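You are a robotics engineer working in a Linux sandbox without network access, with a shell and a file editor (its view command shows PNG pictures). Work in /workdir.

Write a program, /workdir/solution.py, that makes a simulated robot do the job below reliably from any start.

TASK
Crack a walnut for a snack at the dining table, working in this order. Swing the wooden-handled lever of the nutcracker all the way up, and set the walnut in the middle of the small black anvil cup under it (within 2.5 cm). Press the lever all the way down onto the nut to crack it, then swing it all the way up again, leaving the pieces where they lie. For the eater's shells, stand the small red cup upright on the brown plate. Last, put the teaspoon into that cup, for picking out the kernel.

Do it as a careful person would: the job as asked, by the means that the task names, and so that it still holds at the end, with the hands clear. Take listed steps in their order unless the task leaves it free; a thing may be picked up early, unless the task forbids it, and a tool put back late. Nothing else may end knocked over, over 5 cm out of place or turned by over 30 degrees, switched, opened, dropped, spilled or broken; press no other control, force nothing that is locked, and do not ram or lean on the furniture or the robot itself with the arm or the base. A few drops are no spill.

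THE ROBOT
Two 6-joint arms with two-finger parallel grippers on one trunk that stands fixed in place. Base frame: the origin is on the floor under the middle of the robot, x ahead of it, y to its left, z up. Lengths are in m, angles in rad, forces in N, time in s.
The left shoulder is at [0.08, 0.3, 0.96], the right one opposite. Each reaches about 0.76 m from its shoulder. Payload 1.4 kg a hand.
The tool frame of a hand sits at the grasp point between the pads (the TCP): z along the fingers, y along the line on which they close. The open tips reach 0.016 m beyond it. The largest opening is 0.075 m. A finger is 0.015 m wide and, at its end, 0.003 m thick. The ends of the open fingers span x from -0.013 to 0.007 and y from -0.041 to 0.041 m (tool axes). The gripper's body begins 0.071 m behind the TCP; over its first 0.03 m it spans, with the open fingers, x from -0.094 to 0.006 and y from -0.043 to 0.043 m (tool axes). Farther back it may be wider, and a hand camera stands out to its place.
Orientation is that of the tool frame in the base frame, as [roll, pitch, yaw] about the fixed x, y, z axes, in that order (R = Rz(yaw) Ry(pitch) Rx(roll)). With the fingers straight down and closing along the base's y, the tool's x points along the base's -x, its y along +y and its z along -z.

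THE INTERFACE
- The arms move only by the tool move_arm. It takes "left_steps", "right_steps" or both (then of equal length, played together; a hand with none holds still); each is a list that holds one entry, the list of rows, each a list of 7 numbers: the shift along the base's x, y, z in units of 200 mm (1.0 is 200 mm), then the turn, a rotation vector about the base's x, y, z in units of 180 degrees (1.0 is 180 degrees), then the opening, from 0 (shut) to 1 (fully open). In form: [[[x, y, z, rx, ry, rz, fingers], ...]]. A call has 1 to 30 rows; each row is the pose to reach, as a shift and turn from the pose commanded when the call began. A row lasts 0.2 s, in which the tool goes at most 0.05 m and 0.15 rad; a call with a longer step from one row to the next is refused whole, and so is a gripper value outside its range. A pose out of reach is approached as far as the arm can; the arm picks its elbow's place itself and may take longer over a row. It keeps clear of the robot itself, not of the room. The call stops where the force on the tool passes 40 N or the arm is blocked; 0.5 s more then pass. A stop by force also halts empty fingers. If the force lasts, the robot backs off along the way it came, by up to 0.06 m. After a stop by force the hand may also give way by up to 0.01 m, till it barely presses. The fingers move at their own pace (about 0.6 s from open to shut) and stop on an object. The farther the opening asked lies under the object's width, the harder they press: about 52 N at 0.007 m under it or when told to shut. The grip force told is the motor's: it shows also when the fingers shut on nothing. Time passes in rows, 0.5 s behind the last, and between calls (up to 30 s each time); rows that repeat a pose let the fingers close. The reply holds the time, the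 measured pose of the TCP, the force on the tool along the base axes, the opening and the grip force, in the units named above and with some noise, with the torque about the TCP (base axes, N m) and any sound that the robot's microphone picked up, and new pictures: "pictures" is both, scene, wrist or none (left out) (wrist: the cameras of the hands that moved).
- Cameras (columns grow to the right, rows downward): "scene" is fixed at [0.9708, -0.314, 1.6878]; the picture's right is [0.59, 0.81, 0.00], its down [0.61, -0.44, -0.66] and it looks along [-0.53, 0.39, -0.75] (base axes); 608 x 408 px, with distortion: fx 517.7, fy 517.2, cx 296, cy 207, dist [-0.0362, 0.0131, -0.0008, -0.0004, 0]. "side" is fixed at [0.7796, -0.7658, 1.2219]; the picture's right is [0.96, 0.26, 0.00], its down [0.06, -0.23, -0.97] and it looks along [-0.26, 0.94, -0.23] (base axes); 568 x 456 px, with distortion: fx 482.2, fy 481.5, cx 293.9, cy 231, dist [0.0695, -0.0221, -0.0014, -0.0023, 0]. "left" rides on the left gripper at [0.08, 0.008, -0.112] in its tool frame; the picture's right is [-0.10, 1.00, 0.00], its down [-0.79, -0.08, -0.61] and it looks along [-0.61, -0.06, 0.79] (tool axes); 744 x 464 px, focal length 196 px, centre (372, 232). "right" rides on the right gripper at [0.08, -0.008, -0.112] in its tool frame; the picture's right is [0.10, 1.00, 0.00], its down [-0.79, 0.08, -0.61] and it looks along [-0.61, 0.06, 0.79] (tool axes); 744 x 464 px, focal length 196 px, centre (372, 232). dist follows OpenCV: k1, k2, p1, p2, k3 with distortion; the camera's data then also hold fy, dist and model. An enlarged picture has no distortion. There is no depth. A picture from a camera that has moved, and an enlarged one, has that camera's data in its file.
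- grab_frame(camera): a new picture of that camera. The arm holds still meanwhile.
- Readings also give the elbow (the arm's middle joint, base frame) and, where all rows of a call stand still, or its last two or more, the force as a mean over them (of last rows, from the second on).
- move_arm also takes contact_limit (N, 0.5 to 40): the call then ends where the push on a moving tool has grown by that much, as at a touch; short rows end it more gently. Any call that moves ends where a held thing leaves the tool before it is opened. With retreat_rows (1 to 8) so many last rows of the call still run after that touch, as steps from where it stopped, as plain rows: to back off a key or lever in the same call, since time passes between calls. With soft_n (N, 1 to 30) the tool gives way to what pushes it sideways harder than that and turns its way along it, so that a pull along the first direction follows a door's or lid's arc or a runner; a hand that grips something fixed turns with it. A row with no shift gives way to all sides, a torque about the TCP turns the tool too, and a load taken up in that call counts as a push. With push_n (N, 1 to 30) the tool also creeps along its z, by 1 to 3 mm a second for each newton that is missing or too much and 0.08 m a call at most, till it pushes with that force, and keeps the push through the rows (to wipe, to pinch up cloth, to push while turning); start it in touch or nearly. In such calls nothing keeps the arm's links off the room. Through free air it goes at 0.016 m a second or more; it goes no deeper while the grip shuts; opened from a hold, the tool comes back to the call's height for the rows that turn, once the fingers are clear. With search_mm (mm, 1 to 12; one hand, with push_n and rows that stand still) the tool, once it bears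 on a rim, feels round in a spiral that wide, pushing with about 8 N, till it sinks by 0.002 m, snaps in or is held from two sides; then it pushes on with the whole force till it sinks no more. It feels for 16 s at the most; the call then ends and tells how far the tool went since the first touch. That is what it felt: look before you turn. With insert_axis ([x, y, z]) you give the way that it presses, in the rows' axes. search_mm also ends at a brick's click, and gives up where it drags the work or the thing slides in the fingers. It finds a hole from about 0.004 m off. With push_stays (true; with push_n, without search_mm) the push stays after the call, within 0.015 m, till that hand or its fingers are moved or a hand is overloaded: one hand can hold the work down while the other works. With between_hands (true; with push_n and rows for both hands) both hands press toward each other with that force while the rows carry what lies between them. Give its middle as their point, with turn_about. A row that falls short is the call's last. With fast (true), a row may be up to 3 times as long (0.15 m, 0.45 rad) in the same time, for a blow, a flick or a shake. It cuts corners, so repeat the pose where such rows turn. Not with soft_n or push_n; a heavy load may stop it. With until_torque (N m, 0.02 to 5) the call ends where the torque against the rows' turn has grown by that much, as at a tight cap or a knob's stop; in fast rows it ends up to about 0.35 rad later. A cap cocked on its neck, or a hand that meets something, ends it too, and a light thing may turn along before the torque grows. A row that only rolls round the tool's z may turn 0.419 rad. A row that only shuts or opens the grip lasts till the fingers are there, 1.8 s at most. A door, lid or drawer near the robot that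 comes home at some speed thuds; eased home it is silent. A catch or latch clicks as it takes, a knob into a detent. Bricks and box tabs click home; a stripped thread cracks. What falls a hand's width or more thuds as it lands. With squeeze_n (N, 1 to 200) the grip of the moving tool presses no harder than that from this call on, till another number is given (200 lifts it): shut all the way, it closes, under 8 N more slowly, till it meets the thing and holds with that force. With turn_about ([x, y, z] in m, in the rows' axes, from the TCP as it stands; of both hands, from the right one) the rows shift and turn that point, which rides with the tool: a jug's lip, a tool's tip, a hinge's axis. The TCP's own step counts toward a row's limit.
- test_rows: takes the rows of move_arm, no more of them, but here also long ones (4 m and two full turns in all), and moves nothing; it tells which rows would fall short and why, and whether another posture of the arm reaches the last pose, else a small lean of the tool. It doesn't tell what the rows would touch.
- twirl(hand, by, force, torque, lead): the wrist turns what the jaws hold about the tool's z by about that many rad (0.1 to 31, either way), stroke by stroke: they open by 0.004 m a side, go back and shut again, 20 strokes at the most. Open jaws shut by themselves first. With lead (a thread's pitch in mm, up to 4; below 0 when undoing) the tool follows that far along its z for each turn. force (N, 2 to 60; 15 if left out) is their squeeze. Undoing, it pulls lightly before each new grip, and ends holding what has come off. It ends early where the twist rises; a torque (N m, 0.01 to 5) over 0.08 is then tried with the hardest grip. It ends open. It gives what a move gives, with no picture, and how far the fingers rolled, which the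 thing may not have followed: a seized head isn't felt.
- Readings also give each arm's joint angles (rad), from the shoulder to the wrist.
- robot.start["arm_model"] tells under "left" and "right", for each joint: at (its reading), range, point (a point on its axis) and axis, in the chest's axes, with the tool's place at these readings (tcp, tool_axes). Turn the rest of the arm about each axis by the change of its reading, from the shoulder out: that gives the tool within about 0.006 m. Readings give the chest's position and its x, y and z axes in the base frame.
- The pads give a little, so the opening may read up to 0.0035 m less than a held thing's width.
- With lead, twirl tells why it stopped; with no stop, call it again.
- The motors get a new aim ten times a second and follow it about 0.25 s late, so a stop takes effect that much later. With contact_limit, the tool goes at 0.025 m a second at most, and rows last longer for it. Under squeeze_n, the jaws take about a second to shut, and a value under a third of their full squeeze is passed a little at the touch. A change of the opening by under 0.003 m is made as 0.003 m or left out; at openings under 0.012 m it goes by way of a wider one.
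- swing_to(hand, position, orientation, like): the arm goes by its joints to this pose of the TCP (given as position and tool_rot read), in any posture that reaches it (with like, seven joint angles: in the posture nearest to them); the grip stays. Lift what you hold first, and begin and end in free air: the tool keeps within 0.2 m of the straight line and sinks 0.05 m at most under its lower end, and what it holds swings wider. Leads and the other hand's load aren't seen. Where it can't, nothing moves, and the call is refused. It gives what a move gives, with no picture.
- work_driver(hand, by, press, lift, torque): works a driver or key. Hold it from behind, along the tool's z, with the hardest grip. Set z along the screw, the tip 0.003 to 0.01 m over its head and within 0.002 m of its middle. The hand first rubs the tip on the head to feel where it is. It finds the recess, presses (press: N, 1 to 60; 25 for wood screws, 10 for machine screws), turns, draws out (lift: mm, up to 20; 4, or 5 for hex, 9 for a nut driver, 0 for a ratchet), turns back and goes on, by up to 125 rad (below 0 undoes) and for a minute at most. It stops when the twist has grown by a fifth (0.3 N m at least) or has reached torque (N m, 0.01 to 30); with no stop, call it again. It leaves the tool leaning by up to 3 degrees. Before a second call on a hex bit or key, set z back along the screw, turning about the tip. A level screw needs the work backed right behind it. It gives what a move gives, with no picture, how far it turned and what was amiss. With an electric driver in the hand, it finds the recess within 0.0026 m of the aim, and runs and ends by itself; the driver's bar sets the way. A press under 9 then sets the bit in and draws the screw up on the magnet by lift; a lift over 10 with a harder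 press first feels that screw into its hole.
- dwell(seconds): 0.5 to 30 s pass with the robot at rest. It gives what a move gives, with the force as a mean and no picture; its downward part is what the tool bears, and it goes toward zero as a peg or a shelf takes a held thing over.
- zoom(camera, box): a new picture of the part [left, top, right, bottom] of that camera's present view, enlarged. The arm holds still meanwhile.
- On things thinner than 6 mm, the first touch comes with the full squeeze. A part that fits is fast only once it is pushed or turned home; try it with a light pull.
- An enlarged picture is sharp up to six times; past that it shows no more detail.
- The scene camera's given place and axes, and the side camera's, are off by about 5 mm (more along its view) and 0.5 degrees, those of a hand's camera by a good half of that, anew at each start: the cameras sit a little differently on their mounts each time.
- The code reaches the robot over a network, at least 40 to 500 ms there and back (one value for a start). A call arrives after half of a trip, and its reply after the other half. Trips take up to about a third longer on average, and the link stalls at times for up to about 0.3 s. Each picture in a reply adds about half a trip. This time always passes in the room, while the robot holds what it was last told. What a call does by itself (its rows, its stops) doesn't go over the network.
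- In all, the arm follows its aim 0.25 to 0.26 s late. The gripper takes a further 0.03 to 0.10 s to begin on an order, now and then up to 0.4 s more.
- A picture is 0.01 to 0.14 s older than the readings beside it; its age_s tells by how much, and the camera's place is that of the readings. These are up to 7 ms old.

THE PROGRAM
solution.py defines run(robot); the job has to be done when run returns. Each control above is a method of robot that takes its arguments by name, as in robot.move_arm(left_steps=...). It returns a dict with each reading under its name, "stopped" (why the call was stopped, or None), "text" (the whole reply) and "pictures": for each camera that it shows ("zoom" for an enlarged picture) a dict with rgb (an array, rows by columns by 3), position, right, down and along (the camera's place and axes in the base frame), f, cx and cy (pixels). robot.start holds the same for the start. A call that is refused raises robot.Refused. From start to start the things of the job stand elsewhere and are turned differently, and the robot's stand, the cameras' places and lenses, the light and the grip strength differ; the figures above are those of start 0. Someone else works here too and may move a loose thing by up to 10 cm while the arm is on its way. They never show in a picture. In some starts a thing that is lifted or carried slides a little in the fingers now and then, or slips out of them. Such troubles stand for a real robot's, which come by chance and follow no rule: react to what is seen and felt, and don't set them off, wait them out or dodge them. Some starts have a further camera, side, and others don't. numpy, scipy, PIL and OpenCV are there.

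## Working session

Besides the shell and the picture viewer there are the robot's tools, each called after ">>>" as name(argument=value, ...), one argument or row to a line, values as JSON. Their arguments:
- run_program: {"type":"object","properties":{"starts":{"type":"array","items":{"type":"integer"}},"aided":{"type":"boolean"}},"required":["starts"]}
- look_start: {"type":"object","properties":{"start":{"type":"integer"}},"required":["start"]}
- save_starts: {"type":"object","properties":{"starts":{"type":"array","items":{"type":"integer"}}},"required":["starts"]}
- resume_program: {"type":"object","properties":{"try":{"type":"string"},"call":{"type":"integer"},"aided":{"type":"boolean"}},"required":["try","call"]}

Start 0 reads:
time_s: 0.0
left_position: [0.3968, 0.3002, 0.8854]
left_tool_rot: [-3.135, 0.0, 3.14]
left_wrist_force: [-0.5, -0.5, 0.4]
left_moment: [0.02, -0.01, 0.01]
left_gripper_width: 0.075
left_finger_force: 0.1
left_joint angles: [-0.003, 0.466, 0.0, 1.627, 1.051, 1.564, -0.005]
left_elbow: [0.1992, 0.2997, 1.1959]
right_position: [0.3977, -0.3008, 0.8845]
right_tool_rot: [3.133, 0.004, -3.141]
right_wrist_force: [-0.1, -0.2, -0.2]
right_moment: [0.03, -0.01, 0.0]
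right_gripper_width: 0.075
right_finger_force: 0.0
right_joint angles: [-0.005, 0.466, 0.0, 1.63, 1.044, 1.562, -0.005]
right_elbow: [0.1991, -0.301, 1.196]
chest position: [-0.0, 0.0, 0.96]
chest axes: [[1.0, 0.0, 0.0], [0.0, 1.0, 0.0], [0.0, 0.0, 1.0]]
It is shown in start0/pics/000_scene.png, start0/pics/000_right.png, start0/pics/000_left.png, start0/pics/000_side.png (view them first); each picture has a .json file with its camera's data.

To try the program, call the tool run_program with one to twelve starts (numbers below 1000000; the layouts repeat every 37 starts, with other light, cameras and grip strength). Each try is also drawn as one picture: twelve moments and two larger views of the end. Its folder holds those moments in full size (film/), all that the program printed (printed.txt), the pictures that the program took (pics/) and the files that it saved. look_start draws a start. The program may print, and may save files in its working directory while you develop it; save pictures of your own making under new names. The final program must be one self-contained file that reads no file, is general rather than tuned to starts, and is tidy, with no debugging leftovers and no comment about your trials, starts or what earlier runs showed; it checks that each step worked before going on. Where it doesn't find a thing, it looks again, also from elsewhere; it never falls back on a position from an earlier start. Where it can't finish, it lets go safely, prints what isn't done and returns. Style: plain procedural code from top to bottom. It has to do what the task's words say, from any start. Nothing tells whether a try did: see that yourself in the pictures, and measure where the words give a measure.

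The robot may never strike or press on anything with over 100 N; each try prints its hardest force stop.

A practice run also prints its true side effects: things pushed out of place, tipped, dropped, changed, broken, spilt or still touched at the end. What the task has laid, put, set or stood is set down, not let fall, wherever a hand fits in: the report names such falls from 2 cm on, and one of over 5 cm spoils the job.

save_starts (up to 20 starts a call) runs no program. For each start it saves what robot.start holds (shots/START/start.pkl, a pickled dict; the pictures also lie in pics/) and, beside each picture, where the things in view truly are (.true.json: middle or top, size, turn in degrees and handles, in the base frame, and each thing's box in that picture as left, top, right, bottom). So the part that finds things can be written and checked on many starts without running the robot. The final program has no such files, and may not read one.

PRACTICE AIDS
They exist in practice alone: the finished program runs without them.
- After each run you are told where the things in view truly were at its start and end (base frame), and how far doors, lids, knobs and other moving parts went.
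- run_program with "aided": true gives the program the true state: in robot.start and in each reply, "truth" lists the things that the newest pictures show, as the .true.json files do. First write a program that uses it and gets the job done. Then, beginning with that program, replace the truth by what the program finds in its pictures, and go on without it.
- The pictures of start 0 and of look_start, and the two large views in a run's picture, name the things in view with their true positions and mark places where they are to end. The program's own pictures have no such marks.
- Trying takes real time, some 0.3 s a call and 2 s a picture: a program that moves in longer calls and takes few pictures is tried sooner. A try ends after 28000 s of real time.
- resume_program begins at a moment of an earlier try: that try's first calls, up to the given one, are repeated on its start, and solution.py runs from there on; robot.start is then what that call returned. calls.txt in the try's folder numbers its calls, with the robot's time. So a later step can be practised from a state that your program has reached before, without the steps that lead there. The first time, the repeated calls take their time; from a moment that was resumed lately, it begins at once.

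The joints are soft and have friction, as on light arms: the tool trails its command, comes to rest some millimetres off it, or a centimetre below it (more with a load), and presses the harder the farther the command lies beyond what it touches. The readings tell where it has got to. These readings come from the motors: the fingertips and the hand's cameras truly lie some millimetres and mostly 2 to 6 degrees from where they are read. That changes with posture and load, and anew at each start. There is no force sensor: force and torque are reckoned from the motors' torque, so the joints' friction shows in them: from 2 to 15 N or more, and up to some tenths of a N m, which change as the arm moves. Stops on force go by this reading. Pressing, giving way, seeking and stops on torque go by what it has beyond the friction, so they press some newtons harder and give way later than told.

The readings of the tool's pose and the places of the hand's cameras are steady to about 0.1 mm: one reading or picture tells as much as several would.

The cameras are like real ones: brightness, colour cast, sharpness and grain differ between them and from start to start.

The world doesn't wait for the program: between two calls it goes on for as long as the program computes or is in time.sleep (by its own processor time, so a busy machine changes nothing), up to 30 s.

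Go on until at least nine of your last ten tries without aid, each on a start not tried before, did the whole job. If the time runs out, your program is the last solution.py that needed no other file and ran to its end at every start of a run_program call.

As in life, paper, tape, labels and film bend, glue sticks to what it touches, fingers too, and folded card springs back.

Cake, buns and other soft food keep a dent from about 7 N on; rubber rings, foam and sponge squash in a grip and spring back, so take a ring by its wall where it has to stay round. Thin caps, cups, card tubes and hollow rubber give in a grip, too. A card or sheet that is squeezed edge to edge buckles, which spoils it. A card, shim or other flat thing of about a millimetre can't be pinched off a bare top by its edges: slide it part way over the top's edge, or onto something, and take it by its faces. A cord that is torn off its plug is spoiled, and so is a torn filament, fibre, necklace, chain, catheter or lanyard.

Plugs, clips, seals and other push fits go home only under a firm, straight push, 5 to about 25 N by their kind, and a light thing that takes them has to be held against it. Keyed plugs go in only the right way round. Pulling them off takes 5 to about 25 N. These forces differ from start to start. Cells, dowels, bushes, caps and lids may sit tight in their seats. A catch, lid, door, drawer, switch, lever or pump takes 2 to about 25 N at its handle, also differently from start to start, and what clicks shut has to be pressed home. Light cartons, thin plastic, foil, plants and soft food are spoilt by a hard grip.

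```bash
cd /workdir; ls -laR . | head -50; cat start0/pics/*.json; nproc; free -g; python3 -c "import cv2, scipy, numpy; print(cv2.__version__, scipy.__version__, numpy.__version__)"; pip list 2>/dev/null
```

```text
.:
total 16
drwxr-xr-x  4 agent agent 4096 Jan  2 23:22 .
drwxr-xr-x 22 root  root  4096 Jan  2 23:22 ..
drwxr-xr-x  2 agent agent 4096 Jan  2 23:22 pics
drwxr-xr-x  3 agent agent 4096 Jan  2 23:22 start0

./pics:
total 8
drwxr-xr-x 2 agent agent 4096 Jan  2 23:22 .
drwxr-xr-x 4 agent agent 4096 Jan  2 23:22 ..

./start0:
total 12
drwxr-xr-x 3 agent agent 4096 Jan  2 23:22 .
drwxr-xr-x 4 agent agent 4096 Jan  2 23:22 ..
drwxr-xr-x 2 agent agent 4096 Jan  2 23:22 pics

./start0/pics:
total 1844
drwxr-xr-x 2 agent agent   4096 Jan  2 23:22 .
drwxr-xr-x 3 agent agent   4096 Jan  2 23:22 ..
-rw-r--r-- 1 agent agent    195 Jan  1  1970 000_left.json
-rw-r--r-- 1 agent agent 564919 Jan  1  1970 000_left.png
-rw-r--r-- 1 agent agent    198 Jan  1  1970 000_right.json
-rw-r--r-- 1 agent agent 475835 Jan  1  1970 000_right.png
-rw-r--r-- 1 agent agent    276 Jan  1  1970 000_scene.json
-rw-r--r-- 1 agent agent 395744 Jan  1  1970 000_scene.png
-rw-r--r-- 1 agent agent    278 Jan  1  1970 000_side.json
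-rw-r--r-- 1 agent agent 421115 Jan  1  1970 000_side.png
{"position": [0.3159, 0.31, 0.9971], "right": [0.0989, 0.995, -0.0084], "down": [0.7867, -0.0731, 0.6131], "along": [0.6094, -0.0672, -0.79], "f": 195.7, "cx": 372.0, "cy": 232.0, "age_s": 0.038}{"position": [0.3179, -0.3082, 0.9954], "right": [-0.0981, 0.9952, 0.0062], "down": [0.7844, 0.0735, 0.6159], "along": [0.6124, 0.0653, -0.7878], "f": 195.7, "cx": 372.0, "cy": 232.0, "age_s": 0.04}{"position": [0.9708, -0.314, 1.6878], "right": [0.5883, 0.8087, 0.0], "down": [0.608, -0.4423, -0.6593], "along": [-0.5332, 0.3879, -0.7518], "f": 517.7, "cx": 296.0, "cy": 207.0, "fy": 517.2, "dist": [-0.0362, 0.0131, -0.0008, -0.0004, 0], "model": "radial", "age_s": 0.024}{"position": [0.7796, -0.7658, 1.2219], "right": [0.9643, 0.2647, 0.0], "down": [0.0618, -0.2251, -0.9724], "along": [-0.2574, 0.9377, -0.2334], "f": 482.2, "cx": 293.9, "cy": 231.0, "fy": 481.5, "dist": [0.0695, -0.0221, -0.0014, -0.0023, 0], "model": "radial", "age_s": 0.033}2
               total        used        free      shared  buff/cache   available
Mem:               3           0           3           0           0           3
Swap:              0           0           0
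4.12.0 1.16.1 2.3.5
```

View /workdir/start0/pics/000_scene.png

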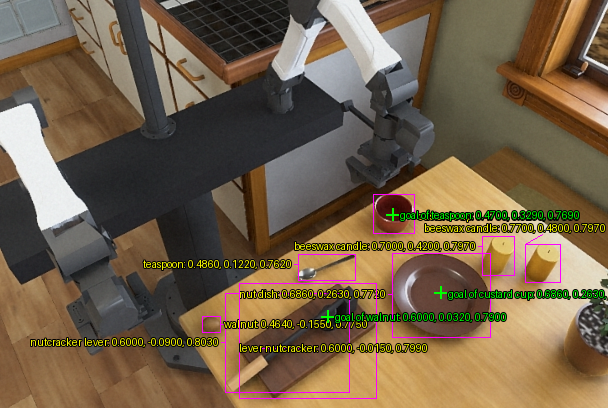

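View /workdir/start0/pics/000_right.png

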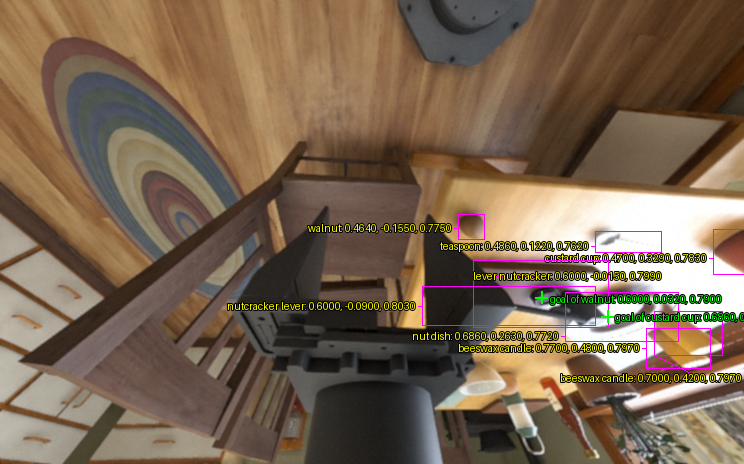

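View /workdir/start0/pics/000_left.png

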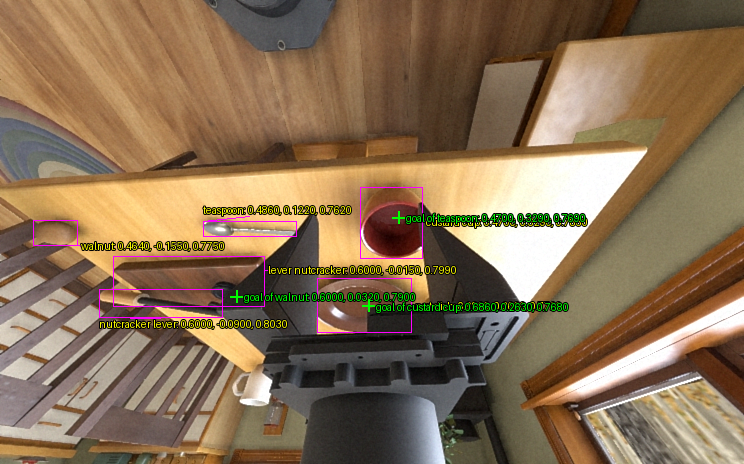

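View /workdir/start0/pics/000_side.png

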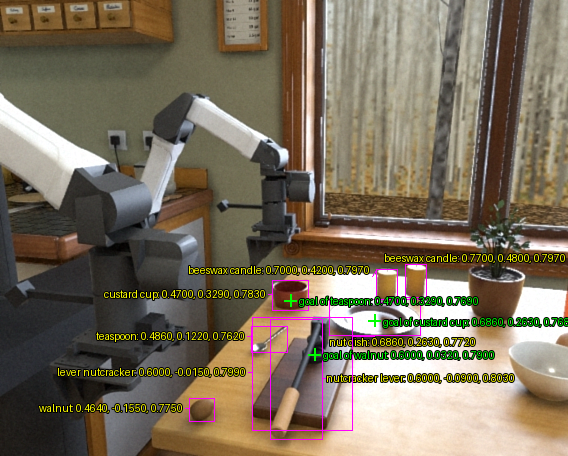

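>>> save_starts(
  starts=[0,1,2,3,4,5,6,7,8,9,10,11,12,13,14,15,16,17,18,19],
)

```text
shots/0: start.pkl, pics/000_scene.true.json, pics/000_right.true.json, pics/000_left.true.json, pics/000_side.true.json
shots/1: start.pkl, pics/000_scene.true.json, pics/000_right.true.json, pics/000_left.true.json, pics/000_side.true.json
shots/2: start.pkl, pics/000_scene.true.json, pics/000_right.true.json, pics/000_left.true.json, pics/000_side.true.json
shots/3: start.pkl, pics/000_scene.true.json, pics/000_right.true.json, pics/000_left.true.json, pics/000_side.true.json
shots/4: start.pkl, pics/000_scene.true.json, pics/000_right.true.json, pics/000_left.true.json, pics/000_side.true.json
shots/5: start.pkl, pics/000_scene.true.json, pics/000_right.true.json, pics/000_left.true.json, pics/000_side.true.json
shots/6: start.pkl, pics/000_scene.true.json, pics/000_right.true.json, pics/000_left.true.json, pics/000_side.true.json
shots/7: start.pkl, pics/000_scene.true.json, pics/000_right.true.json, pics/000_left.true.json, pics/000_side.true.json
shots/8: start.pkl, pics/000_scene.true.json, pics/000_right.true.json, pics/000_left.true.json, pics/000_side.true.json
shots/9: start.pkl, pics/000_scene.true.json, pics/000_right.true.json, pics/000_left.true.json, pics/000_side.true.json
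shots/10: start.pkl, pics/000_scene.true.json, pics/000_right.true.json, pics/000_left.true.json, pics/000_side.true.json
shots/11: start.pkl, pics/000_scene.true.json, pics/000_right.true.json, pics/000_left.true.json, pics/000_side.true.json
shots/12: start.pkl, pics/000_scene.true.json, pics/000_right.true.json, pics/000_left.true.json, pics/000_side.true.json
shots/13: start.pkl, pics/000_scene.true.json, pics/000_right.true.json, pics/000_left.true.json, pics/000_side.true.json
shots/14: start.pkl, pics/000_scene.true.json, pics/000_right.true.json, pics/000_left.true.json, pics/000_side.true.json
shots/15: start.pkl, pics/000_scene.true.json, pics/000_right.true.json, pics/000_left.true.json, pics/000_side.true.json
shots/16: start.pkl, pics/000_scene.true.json, pics/000_right.true.json, pics/000_left.true.json, pics/000_side.true.json
shots/17: start.pkl, pics/000_scene.true.json, pics/000_right.true.json, pics/000_left.true.json, pics/000_side.true.json
shots/18: start.pkl, pics/000_scene.true.json, pics/000_right.true.json, pics/000_left.true.json, pics/000_side.true.json
shots/19: start.pkl, pics/000_scene.true.json, pics/000_right.true.json, pics/000_left.true.json, pics/000_side.true.json
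```

```bash
cd /workdir; ls -R shots/0 shots/1; cat shots/0/pics/000_scene.true.json; echo; python3 -c "
import pickle
d=pickle.load(open('shots/0/start.pkl','rb'))
for k,v in d.items():
    if k=='pictures':
        for c,p in v.items(): print(c,{a:(b.shape if a=='rgb' else b) for a,b in p.items()})
    else: print(k,v)
"
```

```text
shots/0:
pics
start.pkl

shots/0/pics:
000_left.json
000_left.png
000_left.true.json
000_right.json
000_right.png
000_right.true.json
000_scene.json
000_scene.png
000_scene.true.json
000_side.json
000_side.png
000_side.true.json

shots/1:
pics
start.pkl

shots/1/pics:
000_left.json
000_left.png
000_left.true.json
000_right.json
000_right.png
000_right.true.json
000_scene.json
000_scene.png
000_scene.true.json
000_side.json
000_side.png
000_side.true.json
{"time_s": 0.0, "things": [{"name": "nutcracker lever", "centre": [0.6, -0.09, 0.803], "handles": [[0.6, -0.156, 0.792]], "moves": "turns", "axis": [1.0, 0.0, 0.0], "pivot": [0.6, 0.08, 0.834], "now": 10.0, "shut_open": [-75.0, 10.0], "box": [225, 293, 349, 392]}, {"name": "walnut", "centre": [0.464, -0.155, 0.775], "size": [0.038, 0.032, 0.031], "yaw": 51.0, "tilt": 14, "foot_top_z": [0.754, 0.796], "box": [202, 316, 220, 332]}, {"name": "nutcracker anvil", "top": [0.6, 0.032, 0.79], "size": [0.04, 0.04], "yaw": 90.0}, {"name": "custard cup", "centre": [0.47, 0.329, 0.783], "size": [0.09, 0.09, 0.045], "yaw": 138.0, "tilt": 0, "foot_top_z": [0.76, 0.805], "box": [373, 194, 414, 233]}, {"name": "nut dish", "centre": [0.686, 0.263, 0.772], "size": [0.2, 0.2, 0.024], "yaw": -2.0, "tilt": 0, "foot_top_z": [0.76, 0.784], "box": [392, 253, 490, 337]}, {"name": "teaspoon", "centre": [0.486, 0.122, 0.762], "size": [0.14, 0.028, 0.007], "yaw": -100.0, "tilt": 2, "foot_top_z": [0.756, 0.768], "box":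 [298, 254, 355, 280]}, {"name": "beeswax candle", "centre": [0.7, 0.42, 0.797], "size": [0.048, 0.048, 0.075], "yaw": 90.0, "tilt": 0, "foot_top_z": [0.76, 0.835], "box": [482, 236, 514, 275]}, {"name": "lever nutcracker", "centre": [0.6, -0.015, 0.799], "size": [0.12, 0.25, 0.078], "yaw": 0.0, "tilt": 0, "foot_top_z": [0.76, 0.838], "box": [239, 283, 376, 398]}, {"name": "beeswax candle", "centre": [0.77, 0.48, 0.797], "size": [0.048, 0.048, 0.075], "yaw": 90.0, "tilt": 0, "foot_top_z": [0.76, 0.835], "box": [525, 244, 560, 282]}]}
stopped None
text time_s: 0.0
left_position: [0.3968, 0.3002, 0.8854]
left_tool_rot: [-3.135, 0.0, 3.14]
left_wrist_force: [-0.5, -0.5, 0.4]
left_moment: [0.02, -0.01, 0.01]
left_gripper_width: 0.075
left_finger_force: 0.1
left_joint angles: [-0.003, 0.466, 0.0, 1.627, 1.051, 1.564, -0.005]
left_elbow: [0.1992, 0.2997, 1.1959]
right_position: [0.3977, -0.3008, 0.8845]
right_tool_rot: [3.133, 0.004, -3.141]
right_wrist_force: [-0.1, -0.2, -0.2]
right_moment: [0.03, -0.01, 0.0]
right_gripper_width: 0.075
right_finger_force: 0.0
right_joint angles: [-0.005, 0.466, 0.0, 1.63, 1.044, 1.562, -0.005]
right_elbow: [0.1991, -0.301, 1.196]
chest position: [-0.0, 0.0, 0.96]
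chest axes: [[1.0, 0.0, 0.0], [0.0, 1.0, 0.0], [0.0, 0.0, 1.0]]
time_s 0.0
left_position [0.3968, 0.3002, 0.8854]
left_tool_rot [-3.135, 0.0, 3.14]
left_wrist_force [-0.5, -0.5, 0.4]
left_moment [0.02, -0.01, 0.01]
left_gripper_width 0.075
left_finger_force 0.1
left_joint angles [-0.003, 0.466, 0.0, 1.627, 1.051, 1.564, -0.005]
left_elbow [0.1992, 0.2997, 1.1959]
right_position [0.3977, -0.3008, 0.8845]
right_tool_rot [3.133, 0.004, -3.141]
right_wrist_force [-0.1, -0.2, -0.2]
right_moment [0.03, -0.01, 0.0]
right_gripper_width 0.075
right_finger_force 0.0
right_joint angles [-0.005, 0.466, 0.0, 1.63, 1.044, 1.562, -0.005]
right_elbow [0.1991, -0.301, 1.196]
chest position [-0.0, 0.0, 0.96]
chest axes [[1.0, 0.0, 0.0], [0.0, 1.0, 0.0], [0.0, 0.0, 1.0]]
scene {'position': array([ 0.9708, -0.314 ,  1.6878]), 'right': array([0.5883, 0.8087, 0.    ]), 'down': array([ 0.608 , -0.4423, -0.6593]), 'along': array([-0.5332,  0.3879, -0.7518]), 'f': 517.7, 'cx': 296.0, 'cy': 207.0, 'fy': 517.2, 'dist': array([-0.0362,  0.0131, -0.0008, -0.0004,  0.    ]), 'model': 'radial', 'age_s': 0.024, 'rgb': (408, 608, 3)}
right {'position': array([ 0.3179, -0.3082,  0.9954]), 'right': array([-0.0981,  0.9952,  0.0062]), 'down': array([0.7844, 0.0735, 0.6159]), 'along': array([ 0.6124,  0.0653, -0.7878]), 'f': 195.7, 'cx': 372.0, 'cy': 232.0, 'age_s': 0.04, 'rgb': (464, 744, 3)}
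left {'position': array([0.3159, 0.31  , 0.9971]), 'right': array([ 0.0989,  0.995 , -0.0084]), 'down': array([ 0.7867, -0.0731,  0.6131]), 'along': array([ 0.6094, -0.0672, -0.79  ]), 'f': 195.7, 'cx': 372.0, 'cy': 232.0, 'age_s': 0.038, 'rgb': (464, 744, 3)}
side {'position': array([ 0.7796, -0.7658,  1.2219]), 'right': array([0.9643, 0.2647, 0.    ]), 'down': array([ 0.0618, -0.2251, -0.9724]), 'along': array([-0.2574,  0.9377, -0.2334]), 'f': 482.2, 'cx': 293.9, 'cy': 231.0, 'fy': 481.5, 'dist': array([ 0.0695, -0.0221, -0.0014, -0.0023,  0.    ]), 'model': 'radial', 'age_s': 0.033, 'rgb': (456, 568, 3)}
arm_model {'left': {'at': [-0.00349, 0.466, 0.0, 1.62665, 1.04982, 1.56347, -0.00541], 'range': [[-2.58309, 3.01942], [-1.53589, 2.05949], [0.0, 0.0], [0.03491, 3.05433], [-1.53589, 1.53589], [0.03491, 3.10669], [-2.05949, 2.05949]], 'point': [[0.06, 0.3, -0.0409], [0.08, 0.3, 0.0], [0.08, 0.3, 0.0], [0.1986, 0.3005, 0.2359], [0.4409, 0.3013, 0.1658], [0.4804, 0.3015, 0.0917], [0.4408, 0.3011, 0.0565]], 'axis': [[0.0, 0.0, -1.0], [-0.0035, 1.0, 0.0], [0.0, 0.0, 0.0], [-0.0035, 1.0, 0.0], [-0.0035, 1.0, 0.0], [1.0, 0.0035, -0.0009], [0.0008, 0.0073, 1.0]], 'slides': [False, False, False, False, False, False, False], 'tcp': [0.3967, 0.3002, -0.0745], 'tool_axes': [[-1.0, 0.0018, 0.0008], [0.0018, 1.0, -0.0073], [-0.0008, -0.0073, -1.0]]}, 'right': {'at': [-0.00524, 0.46635, 0.0, 1.62944, 1.04283, 1.56277, -0.00559], 'range': [[-2.58309, 3.01942], [-1.53589, 2.05949], [0.0, 0.0], [0.03491, 3.05433], [-1.53589, 1.53589], [0.03491, 3.10669], [-2.05949, 2.05949]], 'point': [[0.06, -0.3, -0.0409], [0.08, -0.3001, 0.0], [0.08, -0.3001, 0.0], [0.1987, -0.3007, 0.2358], [0.4408, -0.302, 0.1649], [0.4805, -0.3022, 0.091], [0.4411, -0.3017, 0.0556]], 'axis': [[0.0, 0.0, 1.0], [0.0053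, 1.0, 0.0], [0.0, 0.0, 0.0], [0.0053, 1.0, 0.0], [0.0053, 1.0, 0.0], [-1.0, 0.0053, -0.0028], [0.0029, 0.0079, -1.0]], 'slides': [False, False, False, False, False, False, False], 'tcp': [0.3975, -0.3007, -0.0755], 'tool_axes': [[-1.0, -0.0002, -0.0029], [-0.0003, 1.0, 0.0079], [0.0029, 0.0079, -1.0]]}}
```

>>> save_starts(
  starts=[20,21,22,23,24,25,26,27,28,29,30,31,32,33,34,35,36,37,38,39],
)

```text
shots/20: start.pkl, pics/000_scene.true.json, pics/000_right.true.json, pics/000_left.true.json, pics/000_side.true.json
shots/21: start.pkl, pics/000_scene.true.json, pics/000_right.true.json, pics/000_left.true.json, pics/000_side.true.json
shots/22: start.pkl, pics/000_scene.true.json, pics/000_right.true.json, pics/000_left.true.json, pics/000_side.true.json
shots/23: start.pkl, pics/000_scene.true.json, pics/000_right.true.json, pics/000_left.true.json, pics/000_side.true.json
shots/24: start.pkl, pics/000_scene.true.json, pics/000_right.true.json, pics/000_left.true.json, pics/000_side.true.json
shots/25: start.pkl, pics/000_scene.true.json, pics/000_right.true.json, pics/000_left.true.json, pics/000_side.true.json
shots/26: start.pkl, pics/000_scene.true.json, pics/000_right.true.json, pics/000_left.true.json, pics/000_side.true.json
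shots/27: start.pkl, pics/000_scene.true.json, pics/000_right.true.json, pics/000_left.true.json, pics/000_side.true.json
shots/28: start.pkl, pics/000_scene.true.json, pics/000_right.true.json, pics/000_left.true.json, pics/000_side.true.json
shots/29: start.pkl, pics/000_scene.true.json, pics/000_right.true.json, pics/000_left.true.json, pics/000_side.true.json
shots/30: start.pkl, pics/000_scene.true.json, pics/000_right.true.json, pics/000_left.true.json, pics/000_side.true.json
shots/31: start.pkl, pics/000_scene.true.json, pics/000_right.true.json, pics/000_left.true.json, pics/000_side.true.json
shots/32: start.pkl, pics/000_scene.true.json, pics/000_right.true.json, pics/000_left.true.json, pics/000_side.true.json
shots/33: start.pkl, pics/000_scene.true.json, pics/000_right.true.json, pics/000_left.true.json, pics/000_side.true.json
shots/34: start.pkl, pics/000_scene.true.json, pics/000_right.true.json, pics/000_left.true.json, pics/000_side.true.json
shots/35: start.pkl, pics/000_scene.true.json, pics/000_right.true.json, pics/000_left.true.json, pics/000_side.true.json
shots/36: start.pkl, pics/000_scene.true.json, pics/000_right.true.json, pics/000_left.true.json, pics/000_side.true.json
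shots/37: start.pkl, pics/000_scene.true.json, pics/000_right.true.json, pics/000_left.true.json, pics/000_side.true.json
shots/38: start.pkl, pics/000_scene.true.json, pics/000_right.true.json, pics/000_left.true.json, pics/000_side.true.json
shots/39: start.pkl, pics/000_scene.true.json, pics/000_right.true.json, pics/000_left.true.json, pics/000_side.true.json
```

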